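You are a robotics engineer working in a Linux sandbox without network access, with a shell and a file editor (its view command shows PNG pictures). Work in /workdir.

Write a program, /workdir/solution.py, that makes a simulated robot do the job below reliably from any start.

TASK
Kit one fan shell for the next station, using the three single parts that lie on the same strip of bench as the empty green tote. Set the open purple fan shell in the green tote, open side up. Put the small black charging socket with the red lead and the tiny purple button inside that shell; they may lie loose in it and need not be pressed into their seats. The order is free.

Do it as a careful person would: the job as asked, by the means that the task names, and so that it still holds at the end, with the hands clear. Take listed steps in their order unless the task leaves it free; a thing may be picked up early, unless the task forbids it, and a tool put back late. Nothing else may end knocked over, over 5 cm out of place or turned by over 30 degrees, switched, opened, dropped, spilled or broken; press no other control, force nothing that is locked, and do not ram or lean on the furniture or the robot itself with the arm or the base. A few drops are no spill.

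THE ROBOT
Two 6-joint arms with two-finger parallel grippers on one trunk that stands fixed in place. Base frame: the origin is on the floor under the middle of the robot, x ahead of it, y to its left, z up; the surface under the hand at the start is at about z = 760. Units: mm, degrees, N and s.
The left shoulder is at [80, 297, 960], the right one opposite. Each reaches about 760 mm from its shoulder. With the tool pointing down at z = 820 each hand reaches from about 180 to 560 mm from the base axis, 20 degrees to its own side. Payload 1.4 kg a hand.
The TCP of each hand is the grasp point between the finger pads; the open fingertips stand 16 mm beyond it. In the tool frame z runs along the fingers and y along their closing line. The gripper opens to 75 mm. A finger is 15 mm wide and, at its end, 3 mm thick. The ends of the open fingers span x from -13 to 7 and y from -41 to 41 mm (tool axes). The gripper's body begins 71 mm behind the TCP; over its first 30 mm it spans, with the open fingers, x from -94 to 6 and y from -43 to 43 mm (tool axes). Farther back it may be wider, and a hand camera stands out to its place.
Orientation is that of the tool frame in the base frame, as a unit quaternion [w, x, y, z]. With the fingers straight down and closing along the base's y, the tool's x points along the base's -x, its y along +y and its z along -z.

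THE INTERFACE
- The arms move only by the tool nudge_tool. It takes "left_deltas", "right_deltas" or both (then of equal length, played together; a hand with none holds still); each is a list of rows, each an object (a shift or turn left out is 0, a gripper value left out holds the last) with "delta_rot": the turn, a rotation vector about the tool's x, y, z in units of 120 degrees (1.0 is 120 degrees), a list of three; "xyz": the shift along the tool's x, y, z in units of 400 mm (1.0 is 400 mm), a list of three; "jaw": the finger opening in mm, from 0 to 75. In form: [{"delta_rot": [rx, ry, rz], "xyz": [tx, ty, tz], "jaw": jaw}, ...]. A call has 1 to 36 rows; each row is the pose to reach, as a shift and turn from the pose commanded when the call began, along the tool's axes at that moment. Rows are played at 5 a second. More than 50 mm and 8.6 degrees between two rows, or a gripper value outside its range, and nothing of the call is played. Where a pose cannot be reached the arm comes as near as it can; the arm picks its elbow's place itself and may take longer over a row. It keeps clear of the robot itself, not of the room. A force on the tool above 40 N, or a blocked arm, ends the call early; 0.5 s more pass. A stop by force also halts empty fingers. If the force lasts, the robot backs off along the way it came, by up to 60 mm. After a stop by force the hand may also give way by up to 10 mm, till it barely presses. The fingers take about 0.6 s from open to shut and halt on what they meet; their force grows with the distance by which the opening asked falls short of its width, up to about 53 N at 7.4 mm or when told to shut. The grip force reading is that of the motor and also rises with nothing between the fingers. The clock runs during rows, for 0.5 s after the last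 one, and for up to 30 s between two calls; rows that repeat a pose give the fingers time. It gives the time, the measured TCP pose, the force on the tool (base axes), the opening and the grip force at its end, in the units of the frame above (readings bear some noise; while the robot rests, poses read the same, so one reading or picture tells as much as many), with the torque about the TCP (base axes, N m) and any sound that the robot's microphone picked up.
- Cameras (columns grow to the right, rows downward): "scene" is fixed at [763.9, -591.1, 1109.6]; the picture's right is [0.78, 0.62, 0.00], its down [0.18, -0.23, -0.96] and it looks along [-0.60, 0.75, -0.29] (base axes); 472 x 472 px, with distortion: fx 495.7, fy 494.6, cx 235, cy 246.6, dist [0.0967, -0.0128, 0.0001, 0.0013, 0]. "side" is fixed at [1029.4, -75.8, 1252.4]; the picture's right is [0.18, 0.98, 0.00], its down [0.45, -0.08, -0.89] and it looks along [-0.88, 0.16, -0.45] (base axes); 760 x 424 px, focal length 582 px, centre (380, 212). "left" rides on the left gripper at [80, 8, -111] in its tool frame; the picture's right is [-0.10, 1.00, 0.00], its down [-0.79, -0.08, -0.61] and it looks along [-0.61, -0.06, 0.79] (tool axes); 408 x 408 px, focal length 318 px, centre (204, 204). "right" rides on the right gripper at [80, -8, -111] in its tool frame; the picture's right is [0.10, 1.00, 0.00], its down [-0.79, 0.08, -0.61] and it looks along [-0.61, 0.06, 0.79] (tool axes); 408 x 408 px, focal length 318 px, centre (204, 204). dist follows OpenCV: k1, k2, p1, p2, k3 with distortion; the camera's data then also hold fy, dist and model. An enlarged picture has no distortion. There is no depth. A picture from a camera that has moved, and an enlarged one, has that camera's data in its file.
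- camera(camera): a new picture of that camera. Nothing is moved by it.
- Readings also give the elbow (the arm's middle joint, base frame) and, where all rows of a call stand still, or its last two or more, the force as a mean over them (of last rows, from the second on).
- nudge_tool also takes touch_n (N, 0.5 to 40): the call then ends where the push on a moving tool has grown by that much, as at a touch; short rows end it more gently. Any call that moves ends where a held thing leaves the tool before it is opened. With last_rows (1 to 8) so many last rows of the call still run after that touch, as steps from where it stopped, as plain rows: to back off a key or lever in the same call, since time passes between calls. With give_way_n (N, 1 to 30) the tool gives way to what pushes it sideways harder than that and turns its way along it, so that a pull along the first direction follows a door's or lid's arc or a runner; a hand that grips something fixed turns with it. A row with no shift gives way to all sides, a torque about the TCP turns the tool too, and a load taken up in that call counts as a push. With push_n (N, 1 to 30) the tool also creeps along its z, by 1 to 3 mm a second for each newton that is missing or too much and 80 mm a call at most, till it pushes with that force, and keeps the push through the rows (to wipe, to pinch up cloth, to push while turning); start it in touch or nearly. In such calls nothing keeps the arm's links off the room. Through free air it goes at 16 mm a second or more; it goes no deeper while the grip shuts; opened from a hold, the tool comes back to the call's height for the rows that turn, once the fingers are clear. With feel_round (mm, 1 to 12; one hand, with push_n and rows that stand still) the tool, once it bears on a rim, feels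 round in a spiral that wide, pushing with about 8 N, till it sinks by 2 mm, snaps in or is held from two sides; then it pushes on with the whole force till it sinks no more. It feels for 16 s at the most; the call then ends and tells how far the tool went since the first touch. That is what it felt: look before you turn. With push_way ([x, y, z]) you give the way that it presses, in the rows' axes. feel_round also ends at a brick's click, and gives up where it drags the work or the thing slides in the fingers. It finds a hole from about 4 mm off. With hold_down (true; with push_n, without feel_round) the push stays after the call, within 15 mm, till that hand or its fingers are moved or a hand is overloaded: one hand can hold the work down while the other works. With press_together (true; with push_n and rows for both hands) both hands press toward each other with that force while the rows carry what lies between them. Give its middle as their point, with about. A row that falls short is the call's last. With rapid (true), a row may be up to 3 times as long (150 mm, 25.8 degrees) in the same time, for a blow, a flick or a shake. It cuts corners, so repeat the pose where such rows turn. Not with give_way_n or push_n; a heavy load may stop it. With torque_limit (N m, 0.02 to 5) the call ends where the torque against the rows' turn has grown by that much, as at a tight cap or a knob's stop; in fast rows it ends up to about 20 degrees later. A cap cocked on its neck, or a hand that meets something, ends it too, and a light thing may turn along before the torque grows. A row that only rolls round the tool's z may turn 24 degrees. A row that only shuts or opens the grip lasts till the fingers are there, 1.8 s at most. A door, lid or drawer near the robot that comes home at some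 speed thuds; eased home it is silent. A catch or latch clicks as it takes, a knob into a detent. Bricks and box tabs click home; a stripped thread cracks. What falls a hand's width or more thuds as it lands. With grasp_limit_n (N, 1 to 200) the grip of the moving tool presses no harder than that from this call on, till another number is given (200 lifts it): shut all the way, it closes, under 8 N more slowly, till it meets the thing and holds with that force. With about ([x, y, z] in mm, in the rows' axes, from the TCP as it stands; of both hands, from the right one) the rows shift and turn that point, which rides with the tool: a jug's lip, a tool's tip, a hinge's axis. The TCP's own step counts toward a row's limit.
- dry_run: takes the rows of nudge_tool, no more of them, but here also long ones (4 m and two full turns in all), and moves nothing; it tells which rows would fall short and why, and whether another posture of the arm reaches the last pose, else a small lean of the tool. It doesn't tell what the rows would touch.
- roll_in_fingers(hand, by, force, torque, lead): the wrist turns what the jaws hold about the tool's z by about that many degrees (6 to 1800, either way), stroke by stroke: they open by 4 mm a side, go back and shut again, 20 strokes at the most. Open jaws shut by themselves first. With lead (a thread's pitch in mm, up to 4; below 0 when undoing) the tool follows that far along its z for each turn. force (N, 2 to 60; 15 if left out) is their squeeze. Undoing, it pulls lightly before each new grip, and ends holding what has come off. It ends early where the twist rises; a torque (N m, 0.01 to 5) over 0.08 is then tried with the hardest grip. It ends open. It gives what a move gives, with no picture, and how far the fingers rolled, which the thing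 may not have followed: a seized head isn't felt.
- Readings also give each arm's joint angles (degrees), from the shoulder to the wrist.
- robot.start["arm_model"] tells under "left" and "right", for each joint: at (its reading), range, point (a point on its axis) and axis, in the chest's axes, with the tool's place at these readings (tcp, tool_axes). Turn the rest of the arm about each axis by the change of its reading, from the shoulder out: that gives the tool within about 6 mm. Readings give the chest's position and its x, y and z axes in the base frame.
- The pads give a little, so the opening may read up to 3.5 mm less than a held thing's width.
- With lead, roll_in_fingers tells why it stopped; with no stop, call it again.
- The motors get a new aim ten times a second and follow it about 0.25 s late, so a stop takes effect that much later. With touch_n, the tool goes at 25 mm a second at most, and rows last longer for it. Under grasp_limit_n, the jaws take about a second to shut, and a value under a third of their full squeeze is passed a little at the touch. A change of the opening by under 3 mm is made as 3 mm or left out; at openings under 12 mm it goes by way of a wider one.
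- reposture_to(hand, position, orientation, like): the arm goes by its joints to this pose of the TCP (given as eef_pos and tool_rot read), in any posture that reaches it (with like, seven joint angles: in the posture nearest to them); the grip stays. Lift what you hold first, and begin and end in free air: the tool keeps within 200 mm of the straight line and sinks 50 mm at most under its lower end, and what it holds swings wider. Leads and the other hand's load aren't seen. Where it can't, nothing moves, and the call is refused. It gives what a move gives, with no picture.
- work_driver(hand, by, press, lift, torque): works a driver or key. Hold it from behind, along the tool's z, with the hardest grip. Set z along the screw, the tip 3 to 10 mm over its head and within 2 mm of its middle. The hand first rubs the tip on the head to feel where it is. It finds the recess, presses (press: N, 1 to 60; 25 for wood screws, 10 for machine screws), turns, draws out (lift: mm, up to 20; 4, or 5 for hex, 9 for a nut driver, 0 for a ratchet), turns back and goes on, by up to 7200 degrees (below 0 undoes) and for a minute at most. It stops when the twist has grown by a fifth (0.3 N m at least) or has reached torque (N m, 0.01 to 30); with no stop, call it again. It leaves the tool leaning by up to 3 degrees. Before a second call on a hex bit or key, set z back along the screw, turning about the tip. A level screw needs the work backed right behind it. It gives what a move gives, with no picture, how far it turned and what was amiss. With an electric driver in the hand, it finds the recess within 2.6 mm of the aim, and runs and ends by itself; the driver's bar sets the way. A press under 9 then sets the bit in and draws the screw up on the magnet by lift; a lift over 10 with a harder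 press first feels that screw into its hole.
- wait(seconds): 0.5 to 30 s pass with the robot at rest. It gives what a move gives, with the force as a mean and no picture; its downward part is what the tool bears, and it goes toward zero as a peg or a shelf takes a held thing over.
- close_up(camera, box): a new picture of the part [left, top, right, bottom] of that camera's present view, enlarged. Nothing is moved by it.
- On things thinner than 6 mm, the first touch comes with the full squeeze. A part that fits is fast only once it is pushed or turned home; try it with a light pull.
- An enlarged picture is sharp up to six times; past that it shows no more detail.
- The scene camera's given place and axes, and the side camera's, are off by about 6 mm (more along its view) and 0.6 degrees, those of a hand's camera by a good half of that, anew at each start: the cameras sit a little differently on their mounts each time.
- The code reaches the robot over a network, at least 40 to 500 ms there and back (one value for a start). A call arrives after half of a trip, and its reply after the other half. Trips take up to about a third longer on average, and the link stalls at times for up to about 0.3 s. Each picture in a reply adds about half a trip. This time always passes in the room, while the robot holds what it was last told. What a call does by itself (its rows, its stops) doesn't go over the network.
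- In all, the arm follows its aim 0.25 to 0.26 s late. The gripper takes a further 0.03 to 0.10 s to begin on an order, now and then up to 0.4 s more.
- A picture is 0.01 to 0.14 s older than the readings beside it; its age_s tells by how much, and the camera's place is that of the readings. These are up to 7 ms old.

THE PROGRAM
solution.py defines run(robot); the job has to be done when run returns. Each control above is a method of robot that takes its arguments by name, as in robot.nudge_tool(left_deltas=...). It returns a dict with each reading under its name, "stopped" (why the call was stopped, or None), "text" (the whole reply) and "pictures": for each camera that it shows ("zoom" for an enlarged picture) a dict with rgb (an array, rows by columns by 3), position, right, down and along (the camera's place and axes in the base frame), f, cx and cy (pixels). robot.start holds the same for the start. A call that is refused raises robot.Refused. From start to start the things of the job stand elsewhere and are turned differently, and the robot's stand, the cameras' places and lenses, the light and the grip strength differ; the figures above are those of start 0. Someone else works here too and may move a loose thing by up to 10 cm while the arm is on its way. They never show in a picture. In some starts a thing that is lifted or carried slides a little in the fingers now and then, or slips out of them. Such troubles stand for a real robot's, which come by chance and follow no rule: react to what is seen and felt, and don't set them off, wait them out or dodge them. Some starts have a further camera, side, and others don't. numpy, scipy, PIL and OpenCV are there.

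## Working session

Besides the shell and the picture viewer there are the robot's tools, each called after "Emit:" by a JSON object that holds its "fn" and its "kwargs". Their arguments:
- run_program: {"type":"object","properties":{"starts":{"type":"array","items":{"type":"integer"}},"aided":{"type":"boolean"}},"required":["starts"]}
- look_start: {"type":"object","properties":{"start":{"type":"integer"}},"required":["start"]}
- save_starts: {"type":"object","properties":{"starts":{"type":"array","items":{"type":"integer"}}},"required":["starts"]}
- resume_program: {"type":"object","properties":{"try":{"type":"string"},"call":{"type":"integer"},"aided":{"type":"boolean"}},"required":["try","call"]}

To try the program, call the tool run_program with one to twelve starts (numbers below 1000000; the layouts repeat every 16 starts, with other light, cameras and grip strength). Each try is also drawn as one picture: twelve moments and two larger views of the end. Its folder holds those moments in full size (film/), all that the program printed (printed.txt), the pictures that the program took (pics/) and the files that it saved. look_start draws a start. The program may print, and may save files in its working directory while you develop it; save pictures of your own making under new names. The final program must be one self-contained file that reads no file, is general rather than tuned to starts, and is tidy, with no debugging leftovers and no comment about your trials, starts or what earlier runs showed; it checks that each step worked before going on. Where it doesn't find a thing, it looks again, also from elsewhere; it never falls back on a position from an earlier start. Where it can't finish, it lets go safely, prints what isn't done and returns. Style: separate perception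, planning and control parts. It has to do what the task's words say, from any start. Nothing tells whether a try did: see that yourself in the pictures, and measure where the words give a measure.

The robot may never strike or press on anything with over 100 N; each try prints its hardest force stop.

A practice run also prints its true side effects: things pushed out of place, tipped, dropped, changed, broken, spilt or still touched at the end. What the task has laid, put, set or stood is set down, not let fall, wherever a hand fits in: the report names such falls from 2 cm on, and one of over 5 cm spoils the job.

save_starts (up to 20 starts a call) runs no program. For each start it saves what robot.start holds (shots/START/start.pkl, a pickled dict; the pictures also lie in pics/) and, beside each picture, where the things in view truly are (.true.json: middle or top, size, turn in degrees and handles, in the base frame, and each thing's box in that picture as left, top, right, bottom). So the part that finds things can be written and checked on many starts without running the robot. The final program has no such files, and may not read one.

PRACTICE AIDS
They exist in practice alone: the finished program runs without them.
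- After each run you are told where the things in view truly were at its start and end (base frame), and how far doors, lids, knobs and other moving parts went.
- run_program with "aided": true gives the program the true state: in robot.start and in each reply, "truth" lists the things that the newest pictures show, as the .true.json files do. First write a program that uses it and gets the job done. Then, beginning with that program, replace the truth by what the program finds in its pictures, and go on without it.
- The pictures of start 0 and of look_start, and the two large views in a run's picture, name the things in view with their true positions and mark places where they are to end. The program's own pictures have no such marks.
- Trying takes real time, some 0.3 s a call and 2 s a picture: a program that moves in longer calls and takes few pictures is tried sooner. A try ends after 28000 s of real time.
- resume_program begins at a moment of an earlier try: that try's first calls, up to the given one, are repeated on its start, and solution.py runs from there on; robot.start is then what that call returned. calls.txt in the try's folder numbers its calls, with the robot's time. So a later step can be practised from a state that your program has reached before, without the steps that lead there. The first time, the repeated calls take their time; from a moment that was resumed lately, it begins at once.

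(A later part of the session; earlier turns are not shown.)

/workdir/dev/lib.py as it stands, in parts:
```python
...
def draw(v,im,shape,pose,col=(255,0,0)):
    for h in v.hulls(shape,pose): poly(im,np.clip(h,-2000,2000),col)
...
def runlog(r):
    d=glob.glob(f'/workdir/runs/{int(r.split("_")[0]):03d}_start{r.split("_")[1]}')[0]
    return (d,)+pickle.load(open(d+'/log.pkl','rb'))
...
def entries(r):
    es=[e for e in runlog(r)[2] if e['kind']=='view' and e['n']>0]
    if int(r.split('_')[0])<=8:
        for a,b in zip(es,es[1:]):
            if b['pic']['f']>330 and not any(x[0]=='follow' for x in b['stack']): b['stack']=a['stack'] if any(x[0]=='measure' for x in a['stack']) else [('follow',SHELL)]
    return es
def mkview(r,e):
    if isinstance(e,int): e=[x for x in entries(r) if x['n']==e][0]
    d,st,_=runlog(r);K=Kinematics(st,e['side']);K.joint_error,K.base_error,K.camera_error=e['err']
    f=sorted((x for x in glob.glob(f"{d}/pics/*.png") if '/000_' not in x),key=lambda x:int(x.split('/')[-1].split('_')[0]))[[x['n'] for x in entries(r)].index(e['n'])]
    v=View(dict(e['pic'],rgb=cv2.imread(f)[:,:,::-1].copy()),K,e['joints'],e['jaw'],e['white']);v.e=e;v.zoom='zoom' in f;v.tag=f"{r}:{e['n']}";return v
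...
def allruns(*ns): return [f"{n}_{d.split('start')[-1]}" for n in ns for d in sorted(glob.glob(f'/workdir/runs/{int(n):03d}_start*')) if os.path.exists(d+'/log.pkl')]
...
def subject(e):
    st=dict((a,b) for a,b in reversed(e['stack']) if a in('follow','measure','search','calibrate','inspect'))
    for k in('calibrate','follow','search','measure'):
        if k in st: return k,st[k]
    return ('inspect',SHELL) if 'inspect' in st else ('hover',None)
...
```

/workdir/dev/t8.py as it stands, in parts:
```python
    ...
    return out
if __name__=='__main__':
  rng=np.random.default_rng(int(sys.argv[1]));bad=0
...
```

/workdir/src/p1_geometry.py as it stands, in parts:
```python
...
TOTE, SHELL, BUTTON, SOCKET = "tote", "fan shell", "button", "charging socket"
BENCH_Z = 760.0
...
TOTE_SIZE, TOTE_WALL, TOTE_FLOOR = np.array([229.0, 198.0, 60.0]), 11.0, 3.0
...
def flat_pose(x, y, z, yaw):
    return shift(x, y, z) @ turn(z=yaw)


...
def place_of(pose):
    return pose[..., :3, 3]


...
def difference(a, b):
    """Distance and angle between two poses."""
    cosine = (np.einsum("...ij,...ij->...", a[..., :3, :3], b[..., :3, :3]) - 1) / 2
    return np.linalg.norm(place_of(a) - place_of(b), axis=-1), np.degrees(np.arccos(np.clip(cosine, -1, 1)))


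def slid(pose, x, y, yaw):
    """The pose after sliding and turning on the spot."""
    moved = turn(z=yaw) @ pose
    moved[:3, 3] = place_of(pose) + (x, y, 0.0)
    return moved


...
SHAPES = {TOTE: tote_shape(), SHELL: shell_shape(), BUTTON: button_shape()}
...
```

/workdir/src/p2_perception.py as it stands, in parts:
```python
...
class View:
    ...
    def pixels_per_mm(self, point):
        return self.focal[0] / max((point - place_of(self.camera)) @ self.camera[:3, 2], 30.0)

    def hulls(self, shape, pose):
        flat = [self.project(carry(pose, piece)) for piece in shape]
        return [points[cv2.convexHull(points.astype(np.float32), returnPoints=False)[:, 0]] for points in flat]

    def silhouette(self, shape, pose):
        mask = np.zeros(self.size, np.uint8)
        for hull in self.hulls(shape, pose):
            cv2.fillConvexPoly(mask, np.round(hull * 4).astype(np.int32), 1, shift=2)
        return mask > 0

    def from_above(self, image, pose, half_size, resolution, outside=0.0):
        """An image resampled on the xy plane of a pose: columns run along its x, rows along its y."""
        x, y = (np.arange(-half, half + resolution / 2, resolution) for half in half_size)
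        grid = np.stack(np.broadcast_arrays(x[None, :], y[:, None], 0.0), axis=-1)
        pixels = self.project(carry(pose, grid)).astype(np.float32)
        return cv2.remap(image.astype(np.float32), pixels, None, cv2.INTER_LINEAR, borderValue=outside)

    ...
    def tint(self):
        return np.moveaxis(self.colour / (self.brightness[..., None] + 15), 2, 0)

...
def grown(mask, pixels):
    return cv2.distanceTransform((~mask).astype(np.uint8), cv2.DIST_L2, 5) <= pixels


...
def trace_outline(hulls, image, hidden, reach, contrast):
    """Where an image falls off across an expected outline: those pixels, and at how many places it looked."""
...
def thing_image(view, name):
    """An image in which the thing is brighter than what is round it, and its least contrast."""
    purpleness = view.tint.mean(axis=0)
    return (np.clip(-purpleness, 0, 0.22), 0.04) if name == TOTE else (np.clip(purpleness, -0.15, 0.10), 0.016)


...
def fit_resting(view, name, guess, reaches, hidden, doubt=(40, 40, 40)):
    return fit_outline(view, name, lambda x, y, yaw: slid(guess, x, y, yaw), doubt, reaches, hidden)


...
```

```bash
cd /workdir; grep -A9 "OFFSET holder of \(fan\|charg\)" runs/027_start72/out.txt | grep -v "TRUE\| g " | cut -c1-200; grep -A22 "OFFSET holder of charg" runs/027_start72/out.txt | grep "track\|find_" | cut -c1-200; echo ======; awk '$1>50 && $1<260' runs/027_start76/out.txt | grep -E ">>|SETBACK|OFFSET|TRUE passed|choose_grip|touch_down|jaw|track v" | sed -E 's/<\[[^>]*760.0\] y-?[0-9]+ t0> ->/->/' | cut -c1-150
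```

```text
  66.3 ## OFFSET holder of fan shell 38
  66.3 >> put  fan shell [-5.0, 7.0, 180.0, 0.0, 0.0]
  73.1    track_tote v39 <[453.8, 17.4, 760.0] y12 t0> -> <[453.8, 17.4, 760.0] y12 t0>
--
 237.7 ## OFFSET holder of charging socket 43
 237.7 >> put  charging socket [1.5, 0.0, 0.0, 15.0, -4.0]
 248.7    track_tote v154 <[425.8, -4.1, 760.0] y9 t0> -> <[426.7, -0.8, 760.0] y10 t0>
 248.7    track v155 fan shell <[414.4, -33.8, 763.0] y102 t0> <[426.7, -0.8, 760.0] y10 t0> -> <[424.4, -16.3, 763.0] y101 t0>
 248.7    track_tote v154 <[425.8, -4.1, 760.0] y9 t0> -> <[426.7, -0.8, 760.0] y10 t0>
 248.7    track v155 fan shell <[414.4, -33.8, 763.0] y102 t0> <[426.7, -0.8, 760.0] y10 t0> -> <[424.4, -16.3, 763.0] y101 t0>
 250.7    track v157 fan shell <[424.4, -16.3, 763.0] y101 t0> <[426.7, -0.8, 760.0] y10 t0> -> <[421.9, -3.8, 763.0] y101 t0>
======
  51.6    choose_grip  -> [-5.0, 7.0, 180.0, 0.0, 0.0]
  51.6 >> pick  fan shell [-5.0, 7.0, 180.0, 0.0, 0.0]
  56.5    track v28 fan shell <[376.0, 103.1, 760.0] y-165 t0> -> <[376.5, 100.1, 760.0] y-165 t0>
  58.6    track v30 fan shell <[376.5, 100.1, 760.0] y-165 t0> -> None
  58.6 !! SETBACK 30 the fan shell isn't where it was
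  58.6 >> free_hand 
  60.6 >> prepare  fan shell
  60.6 >> measure  fan shell
  66.1    choose_grip  -> [-17.0, 7.0, 180.0, -5.0, -4.0]
  66.1 >> pick  fan shell [-17.0, 7.0, 180.0, -5.0, -4.0]
  70.4    track v40 fan shell <[451.5, 102.6, 760.0] y-168 t0> -> <[453.0, 100.6, 760.0] y-168 t0>
  72.3    track v42 fan shell <[453.0, 100.6, 760.0] y-168 t0> -> <[457.6, 101.1, 760.0] y-168 t0>
  74.8    jaw 43 57 -> 55.9 0.1
  79.1    track v47 fan shell <[457.6, 101.1, 760.0] y-168 t0> -> <[457.9, 101.3, 760.0] y-168 t0>
  81.3    jaw 48 0 -> 43.9 17.3
  81.3 ## OFFSET holder of fan shell 72
  81.3 >> put  fan shell [-17.0, 7.0, 180.0, -5.0, -4.0]
  96.4         TRUE passed tote ([416.0, -82.0, 790.0], 27.0, 0)
 106.2         TRUE passed tote ([417.0, -82.0, 790.0], 27.0, 0)
 106.2    touch_down left <[446.9, -29.4, 785.4] y27 t5> -> 12.29
 107.8    jaw 63 55.2 -> 55.3 0.0
 107.8 >> free_hand 
 112.4    jaw 66 75.0 -> 75.0 0.0
 112.4 >> inspect 
 117.5 >> search  tote
 119.8 >> search  tote
 122.7 !! SETBACK 72 the tote has been moved
 122.7 >> free_hand 
 122.7 >> inspect 
 137.2 >> prepare  fan shell
 142.5 >> measure  fan shell
 146.7    choose_grip  -> [-17.0, 7.0, 0.0, 25.0, 4.0]
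 146.7 >> pick  fan shell [-17.0, 7.0, 0.0, 25.0, 4.0]
 150.2    track v88 fan shell <[473.6, -3.4, 763.0] y31 t0> -> None
 150.2 !! SETBACK 88 the fan shell isn't where it was
 150.2 >> free_hand 
 150.2 >> prepare  fan shell
 150.2 >> measure  fan shell
 152.9    choose_grip  -> [-17.0, 13.0, 0.0, 25.0, 0.0]
 152.9 >> pick  fan shell [-17.0, 13.0, 0.0, 25.0, 0.0]
 156.6    track v94 fan shell <[475.0, -4.3, 763.0] y34 t0> -> None
 156.6 !! SETBACK 94 the fan shell isn't where it was
 156.6 >> free_hand 
 156.6 >> prepare  fan shell
 156.6 >> measure  fan shell
 159.6    choose_grip  -> [-17.0, 7.0, 0.0, 30.0, 4.0]
 159.6 >> pick  fan shell [-17.0, 7.0, 0.0, 30.0, 4.0]
 163.2    track v100 fan shell <[475.6, -3.8, 763.0] y34 t0> -> None
 163.2 !! SETBACK 100 the fan shell isn't where it was
 163.2 >> free_hand 
 163.2 >> prepare  fan shell
 163.2 >> measure  fan shell
 166.1    choose_grip  -> [-17.0, 13.0, 0.0, 15.0, -4.0]
 166.1 >> pick  fan shell [-17.0, 13.0, 0.0, 15.0, -4.0]
 169.6    track v106 fan shell <[474.1, -5.0, 763.0] y34 t0> -> <[481.5, -8.3, 763.0] y34 t0>
 171.6    track v108 fan shell <[481.5, -8.3, 763.0] y34 t0> -> <[495.4, 2.4, 763.0] y34 t0>
 174.1    jaw 109 57 -> 55.9 0.1
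 175.6         TRUE passed tote ([417.0, -81.0, 790.0], 27.0, 0)
 177.0         TRUE passed tote ([418.0, -81.0, 790.0], 27.0, 0)
 178.4         TRUE passed tote ([428.0, -76.0, 790.0], 27.0, 0)
 178.4 !! SETBACK 112 the right hand met something on its way down
 178.4 >> free_hand 
 183.0    jaw 115 75.0 -> 75.0 0.0
 183.0 >> prepare  fan shell
 183.0 >> measure  fan shell
 187.3    choose_grip  -> [-5.0, 7.0, 0.0, 5.0, 4.0]
 187.3 >> pick  fan shell [-5.0, 7.0, 0.0, 5.0, 4.0]
 190.6    track v124 fan shell <[452.8, -19.7, 763.0] y29 t0> -> <[454.3, -21.7, 763.0] y29 t0>
 192.6    track v126 fan shell <[454.3, -21.7, 763.0] y29 t0> -> <[454.3, -21.7, 763.0] y29 t0>
 195.0    jaw 127 57 -> 55.9 0.0
 199.3    track v131 fan shell <[454.3, -21.7, 763.0] y29 t0> -> <[454.3, -21.2, 763.0] y28 t0>
 201.1    jaw 132 0 -> 43.7 15.7
 201.1 >> put  fan shell [-5.0, 7.0, 0.0, 5.0, 4.0]
 222.3    touch_down right <[387.3, -57.6, 785.5] y-152 t5> -> -1.54
 223.5    jaw 148 55.4 -> 55.3 0.0
 223.5 >> free_hand 
 228.1    jaw 151 75.0 -> 75.0 0.1
 228.1 >> inspect 
 230.2 >> free_hand 
 230.2 >> prepare  button
 234.7 >> measure  button
 238.6 >> search  button
 256.1 >> search  button
```

```bash
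cd /workdir && grep -A14 "OFFSET holder of fan" runs/027_start76/out.txt | grep "track_tote" | cut -c1-150; cat > dev/t28.py <<'E'
from lib import *
ims=[]
for r in ('27_72','27_76'):
    e=[e for e in entries(r) if ('put',SHELL) in e['stack']][0];view=v=mkview(r,e);tote=e['poses'][TOTE]
    scale = view.pixels_per_mm(place_of(tote) + (0, 0, TOTE_SIZE[2]))
    expected = view.silhouette(SHAPES[TOTE], tote)
    lacking = ~grown(~expected, 14 * scale) & (view.tint[0] > -0.04) & ~view.before_tote
    stray = ndimage.binary_propagation(expected, mask=view.light_green) & ~grown(expected, 14 * scale)
    f=fit_resting(v, TOTE, tote, (12, 4), v.before_tote, (5, 5, 1.5));print(v.tag,f.match,f.shown,f.overlap,len(f.edges))
    im=v.rgb.copy();im[lacking]=(255,0,0);im[stray]=(0,0,255);draw(v,im,SHAPES[TOTE],tote,(255,255,0));ims+=[v.rgb,im]
cv2.imwrite('view/a.png',np.hstack(ims)[:,:,::-1])
E
python dev/t28.py
```

```text
  91.2    track_tote v52 <[477.1, -49.9, 760.0] y27 t0> -> <[477.1, -49.9, 760.0] y27 t0>
27_72:39 0.01694915254237288 0.3824924854744505 0.9298201462989061 1
27_76:52 0.4918032786885246 0.23861186007811575 0.9036007938758152 34
```

View /workdir/view/a.png

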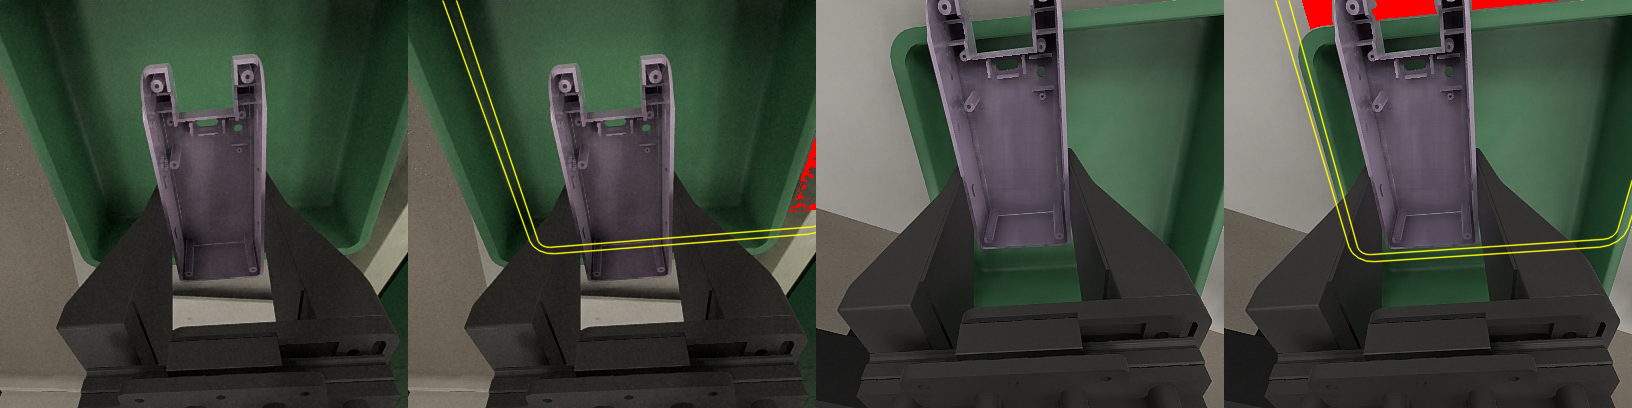

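```bash
cd /workdir && cat > dev/t34.py <<'E'
from lib import *
import re
from multiprocessing import Pool
def feats(view,tote):
    f=fit_resting(view, TOTE, tote, (12, 4), view.before_tote, (5, 5, 1.5))
    image,contrast=thing_image(view,TOTE)
    scale = view.pixels_per_mm(place_of(tote) + (0, 0, TOTE_SIZE[2]))
    ed,looked=trace_outline(view.hulls(SHAPES[TOTE],f.pose),image,view.before_tote,5*scale,contrast)
    expected = view.silhouette(SHAPES[TOTE], tote)
    lacking = ~grown(~expected, 14 * scale) & (view.tint[0] > -0.04) & ~view.before_tote
    stray = ndimage.binary_propagation(expected, mask=view.light_green) & ~grown(expected, 14 * scale)
    middle = flat_pose(*place_of(tote)[:2], BENCH_Z + TOTE_SIZE[2] / 2, 0)
    a=[view.from_above(~grown(~mask, 3), middle, (260, 260), 5).sum() * 25 for mask in (lacking, stray)]
    return [f.match,f.shown,difference(f.pose,tote)[0],looked,len(ed),*a]
def one(r):
    rng=np.random.default_rng(int(r.split('_')[1]));out=[]
    ns=set(map(int,re.findall(r'track_tote v(\d+)',open(runlog(r)[0]+'/out.txt').read())))
    for e in entries(r)[:60]:
        if e['n'] not in ns or subject(e)[0]=='calibrate': continue
        v=mkview(r,e);t=e['poses'][TOTE];ctx=next((f'{a} {b[:3]}' for a,b in e['stack'] if a in('put','pick','examine')),'?')
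        a=rng.uniform(0,6.28,3);d=rng.uniform(30,100,3)
        out.append((v.tag,ctx,feats(v,t),[feats(v,slid(t,x*np.cos(y),x*np.sin(y),rng.uniform(-10,10))) for x,y in zip(d,a)] if ctx[:3]=='put' else []))
    return out
if __name__=='__main__':
    cv2.setNumThreads(1)
    with Pool(2) as p: R=sum(p.map(one,allruns(12,13,15,16,20,26)),[])
    pickle.dump(R,open('/tmp/t34.pkl','wb'))
E
time python dev/t34.py; cat > dev/t35.py <<'E'
import pickle,numpy as np
np.set_printoptions(suppress=True,precision=2,linewidth=200)
R=pickle.load(open('/tmp/t34.pkl','rb'))
ok=lambda f:f[0]>.85 and f[1]>.1 and f[2]<15
rules={'old':lambda f:not ok(f) and max(f[5:])>900,
'a300':lambda f:not ok(f) and max(f[5:])>300,
'miss10':lambda f:not ok(f) and (f[3]-f[4]>10 or f[2]>15),
'miss15':lambda f:not ok(f) and (f[3]-f[4]>15 or f[2]>15),
'miss10+lack':lambda f:not ok(f) and (f[3]-f[4]>10 or f[2]>15 or f[5]>300),
'notok,shown':lambda f:not ok(f) and f[1]>.1,
'm.6,shown':lambda f:f[1]>.1 and (f[0]<.6 or f[2]>15),
'm.6,shown,lack':lambda f:f[1]>.1 and (f[0]<.6 or f[2]>15) or f[5]>300,
'm.6,shown,areas':lambda f:not ok(f) and (f[1]>.1 and (f[0]<.6 or f[2]>15) or max(f[5:])>300)}
for n,r in rules.items():
    fp=[x for x in R if r(x[2])]
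    print(n,'false alarms',len(fp),'of',len(R),'missed',{c:f"{sum(not r(f) for x in R if x[1]==c for f in x[3])}/{sum(len(x[3]) for x in R if x[1]==c)}" for c in('put fan','put but','put cha')})
for x in [x for x in R if rules['notok,shown'](x[2])][:14]: print(x[0],x[1],np.array(x[2]))
E
python dev/t35.py
```

```text
old false alarms 1 of 839 missed {'put fan': '81/198', 'put but': '55/192', 'put cha': '85/192'}
a300 false alarms 3 of 839 missed {'put fan': '43/198', 'put but': '41/192', 'put cha': '63/192'}
miss10 false alarms 21 of 839 missed {'put fan': '6/198', 'put but': '3/192', 'put cha': '3/192'}
miss15 false alarms 17 of 839 missed {'put fan': '12/198', 'put but': '6/192', 'put cha': '4/192'}
miss10+lack false alarms 23 of 839 missed {'put fan': '6/198', 'put but': '3/192', 'put cha': '3/192'}
notok,shown false alarms 134 of 839 missed {'put fan': '25/198', 'put but': '38/192', 'put cha': '61/192'}
m.6,shown false alarms 16 of 839 missed {'put fan': '37/198', 'put but': '42/192', 'put cha': '63/192'}
m.6,shown,lack false alarms 24 of 839 missed {'put fan': '29/198', 'put but': '35/192', 'put cha': '51/192'}
m.6,shown,areas false alarms 18 of 839 missed {'put fan': '15/198', 'put but': '13/192', 'put cha': '45/192'}
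12_10:70 examine fan [ 0.62  0.33  6.3  86.   85.    0.    0.  ]
12_10:130 examine fan [ 0.6   0.37  9.12 87.   52.    0.    0.  ]
12_3:111 put but [ 0.75  0.24  1.16 83.   81.   28.32  0.  ]
12_3:126 examine fan [  0.74   0.5    2.91 112.   111.     0.     0.  ]
12_5:61 examine fan [  0.75   0.66   5.37 110.    92.     0.     0.  ]
12_5:123 examine fan [   0.16    0.75    3.22  158.     36.   3824.71 1180.86]
12_8:110 examine cha [ 0.62  0.23  4.13 86.   57.    0.    0.  ]
12_8:113 pick cha [  0.78   0.67   3.79 117.   116.     0.     0.  ]
12_8:141 examine cha [ 0.72  0.21  1.35 85.   67.    0.    0.  ]
12_8:162 put cha [ 0.65  0.5   4.27 83.   82.    0.    0.  ]
13_11:125 pick cha [  0.79   0.53   4.84 107.   106.     0.     0.  ]
13_11:152 put cha [  0.78   0.64   3.62 110.   108.   209.86   0.  ]
13_11:168 examine fan [ 0.81  0.61  1.52 84.   79.    0.    0.  ]
13_12:39 put fan [ 0.84  0.31  2.59 81.   81.    0.    0.  ]
real	0m30.120s
user	0m56.750s
sys	0m0.679s
```

```bash
cd /workdir && cat src/p2_perception.py
```

```text
# ======================================================================================================
# Perception
# ======================================================================================================

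class WhiteBalance:
    """The colour of grey for one camera: that of the bench in most of its pictures."""

    def __init__(self):
        self.samples = []

    @property
    def white(self):
        return np.median(self.samples or [np.ones(3)], axis=0)

    def add(self, rgb):
        pixels = cv2.blur(rgb, (4, 4))[::4, ::4].reshape(-1, 3) + 1.0
        brightness = pixels.mean(axis=1)
        colours = pixels / brightness[:, None]
        well_lit = (brightness > min(125, np.percentile(brightness, 75))) & (pixels.max(axis=1) < 245)
        greys = colours[well_lit & (np.abs(colours[:, 1] - 1.01) < 0.07)]  # neither green nor purple
        if len(greys) > 0.06 * len(pixels):
            warmth = greys[:, 0] - greys[:, 2]
            self.samples.append(np.median(greys[warmth <= np.percentile(warmth, 70)], axis=0))  # the floor is warmer


class View:
    """A hand camera's picture, with the camera's pose as the arm's calibration now has it."""

    def __init__(self, picture, kinematics, joints, jaw, white):
        self.rgb, self.kinematics, self.joints, self.jaw, self.white = picture["rgb"], kinematics, joints, jaw, white
        self.size = self.rgb.shape[:2]
        self.focal = np.array([picture["f"], picture.get("fy", picture["f"])])
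        self.centre = np.array([picture["cx"], picture["cy"]]) - 0.5
        if picture.get("dist") is not None:
            matrix = np.array([[self.focal[0], 0, self.centre[0]], [0, self.focal[1], self.centre[1]], [0, 0, 1]])
            self.rgb = cv2.undistort(self.rgb, matrix, np.array(picture["dist"]))
        self.read_camera = shift(*picture["position"])
        axes = np.column_stack([picture["right"], picture["down"], picture["along"]])
        self.read_camera[:3, :3] = Rotation.from_matrix(axes).as_matrix()
        self.mount = inverse(kinematics.read_tool(joints)) @ self.read_camera
        self.refresh()

    def refresh(self):
        self.tool = self.kinematics.true_tool(self.joints)
        self.camera = self.tool @ shift(*self.kinematics.camera_error) @ self.mount

    def project(self, points):
        local = (np.asarray(points) - place_of(self.camera)) @ self.camera[:3, :3]
        return self.centre + self.focal * local[..., :2] / np.maximum(local[..., 2:], 5.0)

    def on_plane(self, pixels, z):
        """Where the rays through these pixels meet a level plane."""
        flat = (np.asarray(pixels, float) - self.centre) / self.focal
        rays = np.concatenate([flat, np.ones_like(flat[..., :1])], axis=-1) @ self.camera[:3, :3].T
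        return place_of(self.camera) + rays * (z - self.camera[2, 3]) / np.minimum(rays[..., 2:], -0.02)

    def pixels_per_mm(self, point):
        return self.focal[0] / max((point - place_of(self.camera)) @ self.camera[:3, 2], 30.0)

    def hulls(self, shape, pose):
        flat = [self.project(carry(pose, piece)) for piece in shape]
        return [points[cv2.convexHull(points.astype(np.float32), returnPoints=False)[:, 0]] for points in flat]

    def silhouette(self, shape, pose):
        mask = np.zeros(self.size, np.uint8)
        for hull in self.hulls(shape, pose):
            cv2.fillConvexPoly(mask, np.round(hull * 4).astype(np.int32), 1, shift=2)
        return mask > 0

    def from_above(self, image, pose, half_size, resolution, outside=0.0):
        """An image resampled on the xy plane of a pose: columns run along its x, rows along its y."""
        x, y = (np.arange(-half, half + resolution / 2, resolution) for half in half_size)
        grid = np.stack(np.broadcast_arrays(x[None, :], y[:, None], 0.0), axis=-1)
        pixels = self.project(carry(pose, grid)).astype(np.float32)
        return cv2.remap(image.astype(np.float32), pixels, None, cv2.INTER_LINEAR, borderValue=outside)

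    @cached_property
    def balanced(self):
        return cv2.GaussianBlur(self.rgb.astype(np.float32), (0, 0), 0.9) / self.white.astype(np.float32)

    @cached_property
    def brightness(self):
        return self.balanced.mean(axis=2)

    @cached_property
    def colour(self):
        """Red and blue less green; burnt-out pixels have no colour."""
        burnt = np.clip((cv2.GaussianBlur(self.rgb.min(axis=2).astype(np.float32), (0, 0), 0.9) - 232) / 12, 0, 1)
        return (self.balanced[..., ::2] - self.balanced[..., 1:2]) * (1 - burnt[..., None])

    @cached_property
    def tint(self):
        return np.moveaxis(self.colour / (self.brightness[..., None] + 15), 2, 0)

    @cached_property
    def hand(self):
        """The pixels that the hand hides."""
        mask = self.silhouette(finger_shape(self.jaw) + [PALM], self.tool)
        return grown(mask, 1.6 * self.pixels_per_mm(tip_of(self.tool)))

    @cached_property
    def purple(self):
        red, blue = self.tint
        return (red + blue > 0.11) & (red > 0.005) & (blue > 0.05) & (blue > 0.6 * red) & ~self.hand

    @cached_property
    def green(self):
        red, blue = self.tint
        return (red < -0.13) & (blue < -0.09) & ~self.hand

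    @cached_property
    def light_green(self):
        """The green that is lighter than the conveyor's."""
        bench, green = (np.percentile(np.r_[self.brightness[mask], 0], 90) for mask in (~self.hand, self.green))
        return self.green & (self.brightness > max(0.37 * bench, 0.55 * green))

    @cached_property
    def before_tote(self):
        """The pixels at which the hand or the shell may hide the tote."""
        return self.hand | grown(self.purple, 3)

    @cached_property
    def red(self):
        red, blue = self.tint
        return (red > 0.09) & (red > 2.5 * np.abs(blue)) & ~self.hand


def grown(mask, pixels):
    return cv2.distanceTransform((~mask).astype(np.uint8), cv2.DIST_L2, 5) <= pixels


def blobs(mask, gap=0.0):
    """The pixels (column, row) of each patch of a mask, the largest first; gaps this wide don't part them."""
    labels = ndimage.label(grown(mask, gap / 2), np.ones((3, 3)))[0] * mask
    patches = [np.column_stack(where[::-1]) for where in ndimage.value_indices(labels, ignore_value=0).values()]
    return sorted(patches, key=len, reverse=True)


def on_strip(point):
    return STRIP_X[0] < point[0] < STRIP_X[1] and STRIP_Y[0] < point[1] < STRIP_Y[1]


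def outward_normals(hull):
    edges = np.roll(hull, -1, axis=0) - hull
    lengths = np.linalg.norm(edges, axis=1) + 1e-9
    return np.column_stack([edges[:, 1], -edges[:, 0]]) / lengths[:, None], lengths


def outline_distance(hulls, pixels):
    """How far each pixel lies outside the union of convex outlines (negative inside)."""
    distances = []
    for hull in hulls:
        normals = outward_normals(hull)[0]
        distances.append((pixels @ normals.T - (hull * normals).sum(axis=1)).max(axis=1))
    return np.min(distances, axis=0)


def trace_outline(hulls, image, hidden, reach, contrast):
    """Where an image falls off across an expected outline: those pixels, and at how many places it looked."""
    spacing = max(2.0, cv2.arcLength(cv2.convexHull(np.clip(np.vstack(hulls), 0, len(image)).astype(np.float32)),
                                     True) / 220)
    points, normals = [], []
    for hull in hulls:
        outward, lengths = outward_normals(hull)
        ends = np.cumsum(lengths)
        along = np.arange(0, ends[-1], spacing)
        edge = np.searchsorted(ends, along)
        share = 1 - (ends[edge] - along) / lengths[edge]
        points.append(hull[edge] + share[:, None] * (np.roll(hull, -1, axis=0) - hull)[edge])
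        normals.append(outward[edge])
    points, normals = np.vstack(points), np.vstack(normals)
    outer = (outline_distance(hulls, points + normals) > 0.3) & np.all((0 < points) & (points < len(image)), axis=1)
    points, normals = points[outer], normals[outer]
    if not outer.any():
        return points, 0
    steps = np.arange(-np.ceil(reach) - 1.5, np.ceil(reach) + 1.6, 0.5)
    probes = (points[:, None] + steps[None, :, None] * normals[:, None]).astype(np.float32)
    values = cv2.remap(np.where(hidden, np.nan, image).astype(np.float32), probes, None, cv2.INTER_LINEAR,
                       borderValue=np.nan)
    falls = values[:, :-4] - values[:, 4:]
    seen = np.isfinite(falls[:, falls.shape[1] // 2])
    falls = np.nan_to_num(falls)
    best = 1 + np.argmax((falls * (1 - 0.4 * np.abs(steps[2:-2]) / steps[-1]))[:, 1:-1], axis=1)
    before, peak, after = (falls[np.arange(len(best)), best + k] for k in (-1, 0, 1))
    offset = steps[best + 2] + 0.25 * np.clip((before - after) / np.minimum(before - 2 * peak + after, -1e-6), -1, 1)
    found = seen & (peak > contrast) & (np.minimum(before, after) > 0)
    return (points + offset[:, None] * normals)[found], int(seen.sum())


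def robust_solve(residuals, unknowns, doubt, scale, noise, rounds=6):
    """Least squares in which residuals beyond scale lose their hold, and each unknown is doubted about zero."""
    unknowns, doubt = np.array(unknowns, float), np.asarray(doubt, float)
    for _ in range(rounds):
        now = residuals(unknowns)
        slopes = np.column_stack([(residuals(unknowns + step) - now) / 0.02 for step in 0.02 * np.eye(len(doubt))])
        weighted = slopes.T / (1 + (now / scale) ** 2) / noise ** 2
        change = np.linalg.solve(weighted @ slopes + np.diag(doubt ** -2), weighted @ now + unknowns / doubt ** 2)
        unknowns -= change
        if np.abs(change).max() < 0.03:
            break
    return unknowns


def thing_image(view, name):
    """An image in which the thing is brighter than what is round it, and its least contrast."""
    purpleness = view.tint.mean(axis=0)
    return (np.clip(-purpleness, 0, 0.22), 0.04) if name == TOTE else (np.clip(purpleness, -0.15, 0.10), 0.016)


@dataclass
class Fit:
    pose: np.ndarray
    match: float  # how well the visible outline or pattern agrees with the picture, up to 1
    shown: float  # the share of the thing that is in view
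    overlap: float = 0.0  # of the expected silhouette and the thing's colour
    edges: np.ndarray = None

    @property
    def quality(self):
        return self.match + self.overlap


def fit_outline(view, name, pose_from, doubt, reaches, hidden):
    """Fits a thing's outline to the picture. pose_from maps the unknowns, each with its doubt, to a pose."""
    shape = SHAPES[name]
    image, contrast = thing_image(view, name)
    unknowns = np.zeros(len(doubt))
    scale = view.pixels_per_mm(place_of(pose_from(*unknowns)))
    tolerance = max(1.5, 0.35 * scale)
    for reach in reaches:
        reach = max(2.5, reach * scale)
        edges, _ = trace_outline(view.hulls(shape, pose_from(*unknowns)), image, hidden, reach, contrast)
        if len(edges) < 8:
            break
        unknowns = robust_solve(lambda trial: outline_distance(view.hulls(shape, pose_from(*trial)), edges),
                                unknowns, doubt, reach / 3, 2.0)
    pose = pose_from(*unknowns)
    hulls = view.hulls(shape, pose)
    edges, looked = trace_outline(hulls, image, hidden, 3 * tolerance, contrast)
    match = np.sum(np.abs(outline_distance(hulls, edges)) < tolerance) / max(looked, 1)
    expected = view.silhouette(shape, pose) & ~hidden
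    coloured = (view.green if name == TOTE else view.purple) & ~hidden & grown(expected, 6 * scale)
    area = cv2.contourArea(cv2.convexHull(np.vstack(hulls).astype(np.float32)))
    overlap = (expected & coloured).sum() / max((expected | coloured).sum(), 1)
    return Fit(pose, match, expected.sum() / area, overlap, edges)


def fit_resting(view, name, guess, reaches, hidden, doubt=(40, 40, 40)):
    return fit_outline(view, name, lambda x, y, yaw: slid(guess, x, y, yaw), doubt, reaches, hidden)


def find_tote(view):
    """The tote's likeliest pose in a picture, with no earlier knowledge of it."""
    resolution, half = 6.0, 27
    middle = shift(np.mean(STRIP_X), np.mean(STRIP_Y), BENCH_Z + 0.8 * TOTE_SIZE[2])
    extent = np.array([np.ptp(STRIP_X), np.ptp(STRIP_Y)]) / 2
    evidence = np.where(view.before_tote, 0, np.where(view.green, view.light_green, -1.5))
    evidence = view.from_above(evidence, middle, extent, resolution)
    best = (0.2 * TOTE_SIZE[0] * TOTE_SIZE[1] / resolution ** 2, None)
    for yaw in range(0, 180, 6):
        kernel = np.zeros((2 * half + 1, 2 * half + 1), np.float32)
        corners = cv2.boxPoints(((half, half), tuple(TOTE_SIZE[:2] / resolution), yaw))
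        cv2.fillConvexPoly(kernel, np.round(corners * 16).astype(np.int32), 1.0, shift=4)
        _, score, _, cell = cv2.minMaxLoc(cv2.filter2D(evidence, -1, kernel, borderType=cv2.BORDER_CONSTANT))
        if score > best[0]:
            best = score, flat_pose(*(place_of(middle)[:2] - extent + resolution * np.array(cell)), BENCH_Z, yaw)
    if best[1] is None:
        return None
    fits = [fit_outline(view, TOTE, lambda x, y, z, *angles: best[1] @ shift(x, y, z) @ turn(*angles) @ turn(z=yaw),
                        (30, 30, 4, 2, 2, 20), (25, 10, 4), view.before_tote) for yaw in (0, 90)]
    fit = max(fits, key=lambda one: one.quality)
    rim = view.project(carry(fit.pose, [(0, 0, TOTE_SIZE[2])])[0])
    fit.pose = flat_pose(*view.on_plane(rim, BENCH_Z + TOTE_SIZE[2])[:2], BENCH_Z, yaw_of(fit.pose))
    return fit if fit.overlap > 0.7 and fit.match > 0.5 else None


def tote_has_moved(view, tote):
    """Whether a picture lacks green where the tote should be, or its green runs on beyond that place."""
    scale = view.pixels_per_mm(place_of(tote) + (0, 0, TOTE_SIZE[2]))
    expected = view.silhouette(SHAPES[TOTE], tote)
    lacking = ~grown(~expected, 14 * scale) & (view.tint[0] > -0.04) & ~view.before_tote
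    stray = ndimage.binary_propagation(expected, mask=view.light_green) & ~grown(expected, 14 * scale)
    middle = flat_pose(*place_of(tote)[:2], BENCH_Z + TOTE_SIZE[2] / 2, 0)
    areas = [view.from_above(~grown(~mask, 3), middle, (260, 260), 5).sum() * 5 ** 2 for mask in (lacking, stray)]
    return max(areas) > 900


def track_tote(view, tote):
    """The tote's pose, measured near an earlier one: the earlier one if little of it shows, None if it is gone."""
    fit = fit_resting(view, TOTE, tote, (12, 4), view.before_tote, (5, 5, 1.5))
    if fit.match > 0.85 and fit.shown > 0.1 and difference(fit.pose, tote)[0] < 15:
        return fit.pose
    return None if tote_has_moved(view, tote) else tote


def calibrate_camera(kinematics, views):
    """Finds where the camera sits on the hand from the outline of the open fingers."""
    tips = [piece for piece in finger_shape(JAW_OPEN) if piece[:, 2].min() > TIP_Z - 55]

    def outlines(view, error):
        return view.hulls(tips, view.tool @ shift(*(kinematics.camera_error - error)))

    def edges_in(view, error, reach):
        below_tips = np.indices(view.size)[0] > view.project(tip_of(view.tool))[1] + 55
        return trace_outline(outlines(view, error), -np.log(view.brightness + 10), below_tips, reach, 0.15)[0]

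    estimate = kinematics.camera_error
    for reach in (20, 8, 3):
        edges = [edges_in(view, estimate, reach) for view in views]
        estimate = robust_solve(lambda error: np.concatenate([outline_distance(outlines(view, error), found)
                                                              for view, found in zip(views, edges)]),
                                estimate, [3, 3, 3], reach / 5, 1.0)
    kinematics.camera_error = estimate


def calibrate_joints(kinematics, views, fits):
    """Finds the joints' errors with which several pictures show one tote on the bench, and gives its pose."""
    doubt = [0.4, 0.6, 0.8, 3.5, 2.5, 3.0] + [6, 6, 6] + [1e5] * 3  # the joints, the tool's place, the tote
    kinematics.joint_error, kinematics.base_error = np.zeros(6), np.zeros(3)
    ahead = kinematics.solve(shift(400, kinematics.points[0, 1], BENCH_Z + 100) @ turn(y=180))[0]

    def apply(unknowns):
        kinematics.joint_error = unknowns[:6]
        swing = place_of(kinematics.read_tool(ahead + unknowns[:6]) - kinematics.read_tool(ahead))
        kinematics.base_error = unknowns[6:9] - swing
        for view in views:
            view.refresh()
        return flat_pose(unknowns[9], unknowns[10], BENCH_Z, unknowns[11])

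    def distances(unknowns, edges):
        tote = apply(unknowns)
        return [outline_distance(view.hulls(SHAPES[TOTE], tote), found) for view, found in zip(views, edges)]

    def solve(unknowns, edges, scale):
        return robust_solve(lambda trial: np.concatenate(distances(trial, edges)), unknowns, doubt, scale, 4.0, 10)

    best, edges = max(fits, key=lambda fit: fit.shown).pose, [fit.edges for fit in fits]
    unknowns = min((solve(np.r_[np.zeros(9), place_of(best)[:2], yaw_of(best) + yaw], edges, 5.0) for yaw in (0, 90)),
                   key=lambda trial: np.minimum(np.abs(np.concatenate(distances(trial, edges))), 8).sum())
    for reach in (10, 6):
        tote, edges = apply(unknowns), []
        for view in views:
            image, contrast = thing_image(view, TOTE)
            edges.append(trace_outline(view.hulls(SHAPES[TOTE], tote), image, view.hand, reach, contrast)[0])
        unknowns = solve(unknowns, edges, reach / 4)
    return apply(unknowns)


def hidden_at(view, point, tote):
    """The pixels that can't show a thing lying there: the hand, and the tote's walls in front of it."""
    if tote is None:
        return view.hand
    camera, target = carry(inverse(tote), [place_of(view.camera), point])
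    walls = []
    for low, high in TOTE_WALLS:
        across = np.argmin(high - low)
        if (camera[across] < high[across] < target[across] + 3) or (camera[across] > low[across] > target[across] - 3):
            walls.append(combinations(*zip(np.r_[low[:2], 0], high)))
    return view.hand | (grown(view.silhouette(walls, tote), 3 * view.pixels_per_mm(point)) & grown(view.green, 1))


def patches(view, mask, tote, height, gap):
    """The patches of a mask as things of that height on the strip: their points and their area."""
    for pixels in blobs(mask, gap * view.pixels_per_mm(view.on_plane(np.array(view.size) / 3, BENCH_Z)))[:12]:
        middle = view.on_plane(pixels.mean(axis=0), BENCH_Z + height)
        if on_strip(middle):
            points = view.on_plane(pixels, floor_at(middle, tote) + height)
            yield points, len(pixels) / view.pixels_per_mm(middle) ** 2


def long_axis(points):
    (x, y), (length, width), yaw = cv2.minAreaRect(points[:, :2].astype(np.float32))
    return np.array([x, y, points[0, 2]]), yaw + 90 * (length < width)


@dataclass(frozen=True)
class Pattern:
    """The narrow light or dark lines by which a part is known from above."""
    middle: tuple  # in the part's frame
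    radius: float
    channels: tuple  # the mix of red, green and blue that shows it best
    polarity: int  # 1 for light lines, -1 for dark ones
    widest: float  # of its lines
    resolution: float
    strokes: list  # of strength, width (None fills the hull) and points; later ones cover earlier ones


def both_sides(strength, width, points):
    return [(strength, width, np.multiply(points, (1, sign, 1))) for sign in (1, -1)]


LEAST_MATCH, LEAST_MATCH_IN_PLACE = 0.5, 0.43  # a pattern need show less clearly where it is expected
PATTERNS = {
    SHELL: Pattern((0, 0, 27), 66, (0.8, -0.6, 0.8), 1, 4.5, 0.5, [
        *both_sides(1, 1.5, [(-51.7, 0, 27), (-51.7, 20, 27), (-50.2, 21.5, 27), (40, 21.5, 27), (45, 21.5, 25.8)]),
        *both_sides(1, 3.5, [(-47.3, 17, 27)] * 2),
        *both_sides(1, 1.5, [(30, 12.7, 14), (53.7, 12.7, 14), (53.7, 21, 14)])]),
    BUTTON: Pattern((0, 0, 5), 10, (0.4, 0.2, 0.4), 1, 2.8, 0.25, [
        (1, 1.0, [(4.75, -3.7, 5), (4.6, -0.3, 5), (3.6, 2, 5), (1.9, 3.3, 5), (0, 3.7, 5), (-1.9, 3.3, 5),
                  (-3.6, 2, 5), (-4.6, -0.3, 5), (-4.75, -3.7, 5), (4.75, -3.7, 5)]),
        (1, 1.0, [(-2.6, -0.6, 5), (2.6, -0.6, 5)])]),
    SOCKET: Pattern((18, 0, 3.5), 34, (0, 0.6, 0.4), -1, 9, 0.5, [
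        (1, None, combinations((-2.3, 4.3), (-6, 6), (0.3, 6.5))),
        (1, None, combinations((4, 6), (-3.3, 3.3), (1.5, 5.5))),
        (1, 2.0, [(6, -0.5, 3.5), (14, -3.5, 3.5), (24, -6.3, 3.5), (32, -8.3, 3.5), (39, -9.8, 3.5)]),
        (0, None, combinations((-4.2, 3.6), (-4.5, 4.5), (7,)))])}


def match_pattern(view, name, middle, turns, reach, hidden):
    """The best fit of a part's pattern, turned by one of these rotations, within reach of a place for its middle."""
    pattern = PATTERNS[name]
    resolution, steps = pattern.resolution, int(reach / pattern.resolution)
    half_size = [pattern.radius + steps * resolution] * 2
    size = int(2 * pattern.radius / resolution) + 1
    image = pattern.polarity * np.log(np.maximum(view.balanced @ pattern.channels, 0) + 15)
    seen = view.from_above(image, shift(*middle), half_size, resolution)
    shown = view.from_above(~hidden, shift(*middle), half_size, resolution) > 0.99
    disc = cv2.getStructuringElement(cv2.MORPH_ELLIPSE, (int(pattern.widest / resolution) | 1,) * 2)
    lines = np.tanh(cv2.morphologyEx(seen, cv2.MORPH_TOPHAT, disc) / (0.3 if pattern.polarity > 0 else 0.7)) * shown
    nearness = 1 - 0.08 * (np.linalg.norm(np.indices((2 * steps + 1,) * 2) - steps, axis=0) / steps) ** 2

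    def attempt(rotation):
        pose, drawn = shift(*middle) @ rotation @ shift(*np.negative(pattern.middle)), np.zeros((size, size), np.uint8)
        for strength, width, points in pattern.strokes:
            flat = (view.on_plane(view.project(carry(pose, points)), middle[2]) - middle)[:, :2]
            cells = np.round(16 * (flat + pattern.radius) / resolution).astype(np.int32)
            if width is None:
                cv2.fillConvexPoly(drawn, cv2.convexHull(cells), 255 * strength, shift=4)
            else:
                cv2.polylines(drawn, [cells], False, 255 * strength, int(width / resolution) - 1, cv2.LINE_AA, 4)
        drawn = cv2.GaussianBlur(drawn / np.float32(255), (0, 0), 1.0)
        blurred = cv2.GaussianBlur(drawn, (0, 0), 0.35 * pattern.widest / resolution)
        _, score, _, cell = cv2.minMaxLoc(cv2.matchTemplate(lines, drawn - blurred, cv2.TM_CCORR) * nearness)
        return score, cell, pose, drawn, blurred

    _, (column, row), pose, drawn, blurred = max(map(attempt, turns), key=lambda found: found[0])
    window = np.s_[row:row + size, column:column + size]
    judged = shown[window] & (blurred > 0.02)
    expected, found = (image[judged] - image[judged].sum() / max(judged.sum(), 1) for image in (drawn, lines[window]))
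    likeness = expected @ found / (np.sqrt((expected @ expected) * (found @ found + 0.003 * len(found))) + 1e-6)
    pose = shift(*resolution * (np.array([column, row]) - steps)) @ pose
    return Fit(pose, likeness, (drawn * shown[window]).sum() / drawn.sum())


def match_turned(view, name, pose, angles, reach, hidden):
    """The best fit of a part's pattern near a pose, turned from it by one of these angles."""
    rotation = shift(*-place_of(pose)) @ pose
    return match_pattern(view, name, carry(pose, [PATTERNS[name].middle])[0],
                         [turn(z=angle) @ rotation for angle in angles], reach, hidden)


def find_shell(view, tote):
    """The shell, by its purple outline. The fit's match is that of its rim, which shows if it is open side up."""
    for points, area in patches(view, view.purple, tote, 0.6 * SHELL_SIZE[2], 8):
        if area < 900:
            continue
        middle, yaw = long_axis(points)
        hidden = hidden_at(view, middle, tote)
        guesses = [flat_pose(*middle[:2], floor_at(middle, tote), yaw + flip) for flip in (0, 180)]
        outline = max((fit_resting(view, SHELL, guess, (14, 5, 2), hidden) for guess in guesses),
                      key=lambda fit: fit.quality)
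        angles = combinations(range(-12, 13, 2), (0, 180)).sum(axis=1)
        rough = match_turned(view, SHELL, outline.pose, angles, 22, hidden)
        rim = match_turned(view, SHELL, rough.pose, np.arange(-1.5, 2, 0.5), 2, hidden)
        if rim.match > LEAST_MATCH:
            return rim
        if outline.overlap > 0.4:
            return Fit(outline.pose, rim.match, outline.shown)
    return None


def find_button(view, tote, shell):
    """The button, where it lies outside the shell."""
    mask = view.purple
    if shell is not None:
        mask = mask & ~grown(view.silhouette(SHAPES[SHELL], shell), 4 * view.pixels_per_mm(place_of(shell)))
    fits = []
    for points, area in patches(view, mask, tote, 3, 3):
        if not 15 < area < 260:
            continue
        middle = long_axis(points)[0]
        guess, hidden = shift(*middle[:2], floor_at(middle, tote)), hidden_at(view, middle, tote)
        rim = match_turned(view, BUTTON, guess, range(0, 360, 10), 5, hidden)
        outline = fit_resting(view, BUTTON, guess, (2.5, 1), hidden, (5, 5, 40))
        if rim.match > 0.7 and rim.shown > 0.6:
            fits.append(Fit(rim.pose, rim.match, rim.shown, 1.0))
        elif outline.overlap > 0.45 and outline.quality > 0.95 and outline.shown > 0.6:
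            fits.append(outline)
    return max(fits, key=lambda fit: fit.quality, default=None)


def find_socket(view, tote):
    """The socket, as a dark pattern along a red lead. Its x runs towards the lead; it may lie either way up."""
    fits = []
    for points, area in itertools.islice(patches(view, view.red, tote, PATTERNS[SOCKET].middle[2], 20), 3):
        if 3 < area < 400:
            middle = points.mean(axis=0)
            hidden = hidden_at(view, middle, tote)
            for way_up in (1, -1):
                turns = [turn(z=yaw) @ np.diag([1, way_up, 1, 1]) for yaw in range(0, 360, 4)]
                rough = match_pattern(view, SOCKET, middle, turns, 20, hidden)
                fits.append(match_turned(view, SOCKET, rough.pose, range(-3, 4), 2, hidden))
    return max((fit for fit in fits if fit.match > LEAST_MATCH), key=lambda fit: fit.match * fit.shown, default=None)


def find_button_in_shell(view, tote, shell):
    """The button's light rim on the flat part of the shell's floor."""
    opening, floor = combinations((-50, 40), (-19, 19), (SHELL_SIZE[2],)), combinations((-48, 21), (-20, 20), (7,))
    floor_in_view = view.silhouette([opening], shell) & view.silhouette([floor], shell)
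    hidden = hidden_at(view, place_of(shell), tote) | ~floor_in_view
    fit = match_turned(view, BUTTON, shell @ shift(-12, 0, SHELL_FLOOR), range(0, 360, 12), 34, hidden)
    return fit if fit.match > 0.58 and fit.shown > 0.6 else None


def find(view, name, tote):
    if name == TOTE:
        return find_tote(view)
    if name == SOCKET:
        return find_socket(view, tote)
    shell = find_shell(view, tote)
    return shell if name == SHELL else find_button(view, tote, shell and shell.pose)


def lies_open_in(shell, tote):
    """Whether a fit of the shell has it inside the tote, with its open side up."""
    corners = carry(shell.pose, rounded_rectangle(*SHELL_SIZE[:2], 1, 0))
    return shell.match > LEAST_MATCH_IN_PLACE and lies_within(corners, tote, TOTE_SIZE)


def find_in_or_near(view, close_up, name, tote, shell):
    """A small part in a close-up of the shell, or else in the whole picture round it."""
    inside = find_button_in_shell(close_up, tote, shell) if name == BUTTON else find_socket(close_up, tote)
    return inside or find(view, name, tote)


def track(view, name, pose, tote):
    """A part's pose, measured near an earlier one: the earlier one if its place is hidden, None if it is gone."""
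    hidden = hidden_at(view, place_of(pose), tote)
    fit = match_turned(view, name, pose, (-8, 0, 8) if name == BUTTON else range(-5, 6), 18, hidden)
    if fit.match > (LEAST_MATCH_IN_PLACE if difference(fit.pose, pose)[0] < 4 else LEAST_MATCH) and fit.shown > 0.25:
        return fit.pose
    fit = find(view, name, tote)
    if fit and difference(fit.pose, pose)[0] < 18:
        return slid(pose, *place_of(fit.pose - pose)[:2], 0)
    return pose if not fit and match_turned(view, name, pose, [0], 1, hidden).shown < 0.4 else None
```

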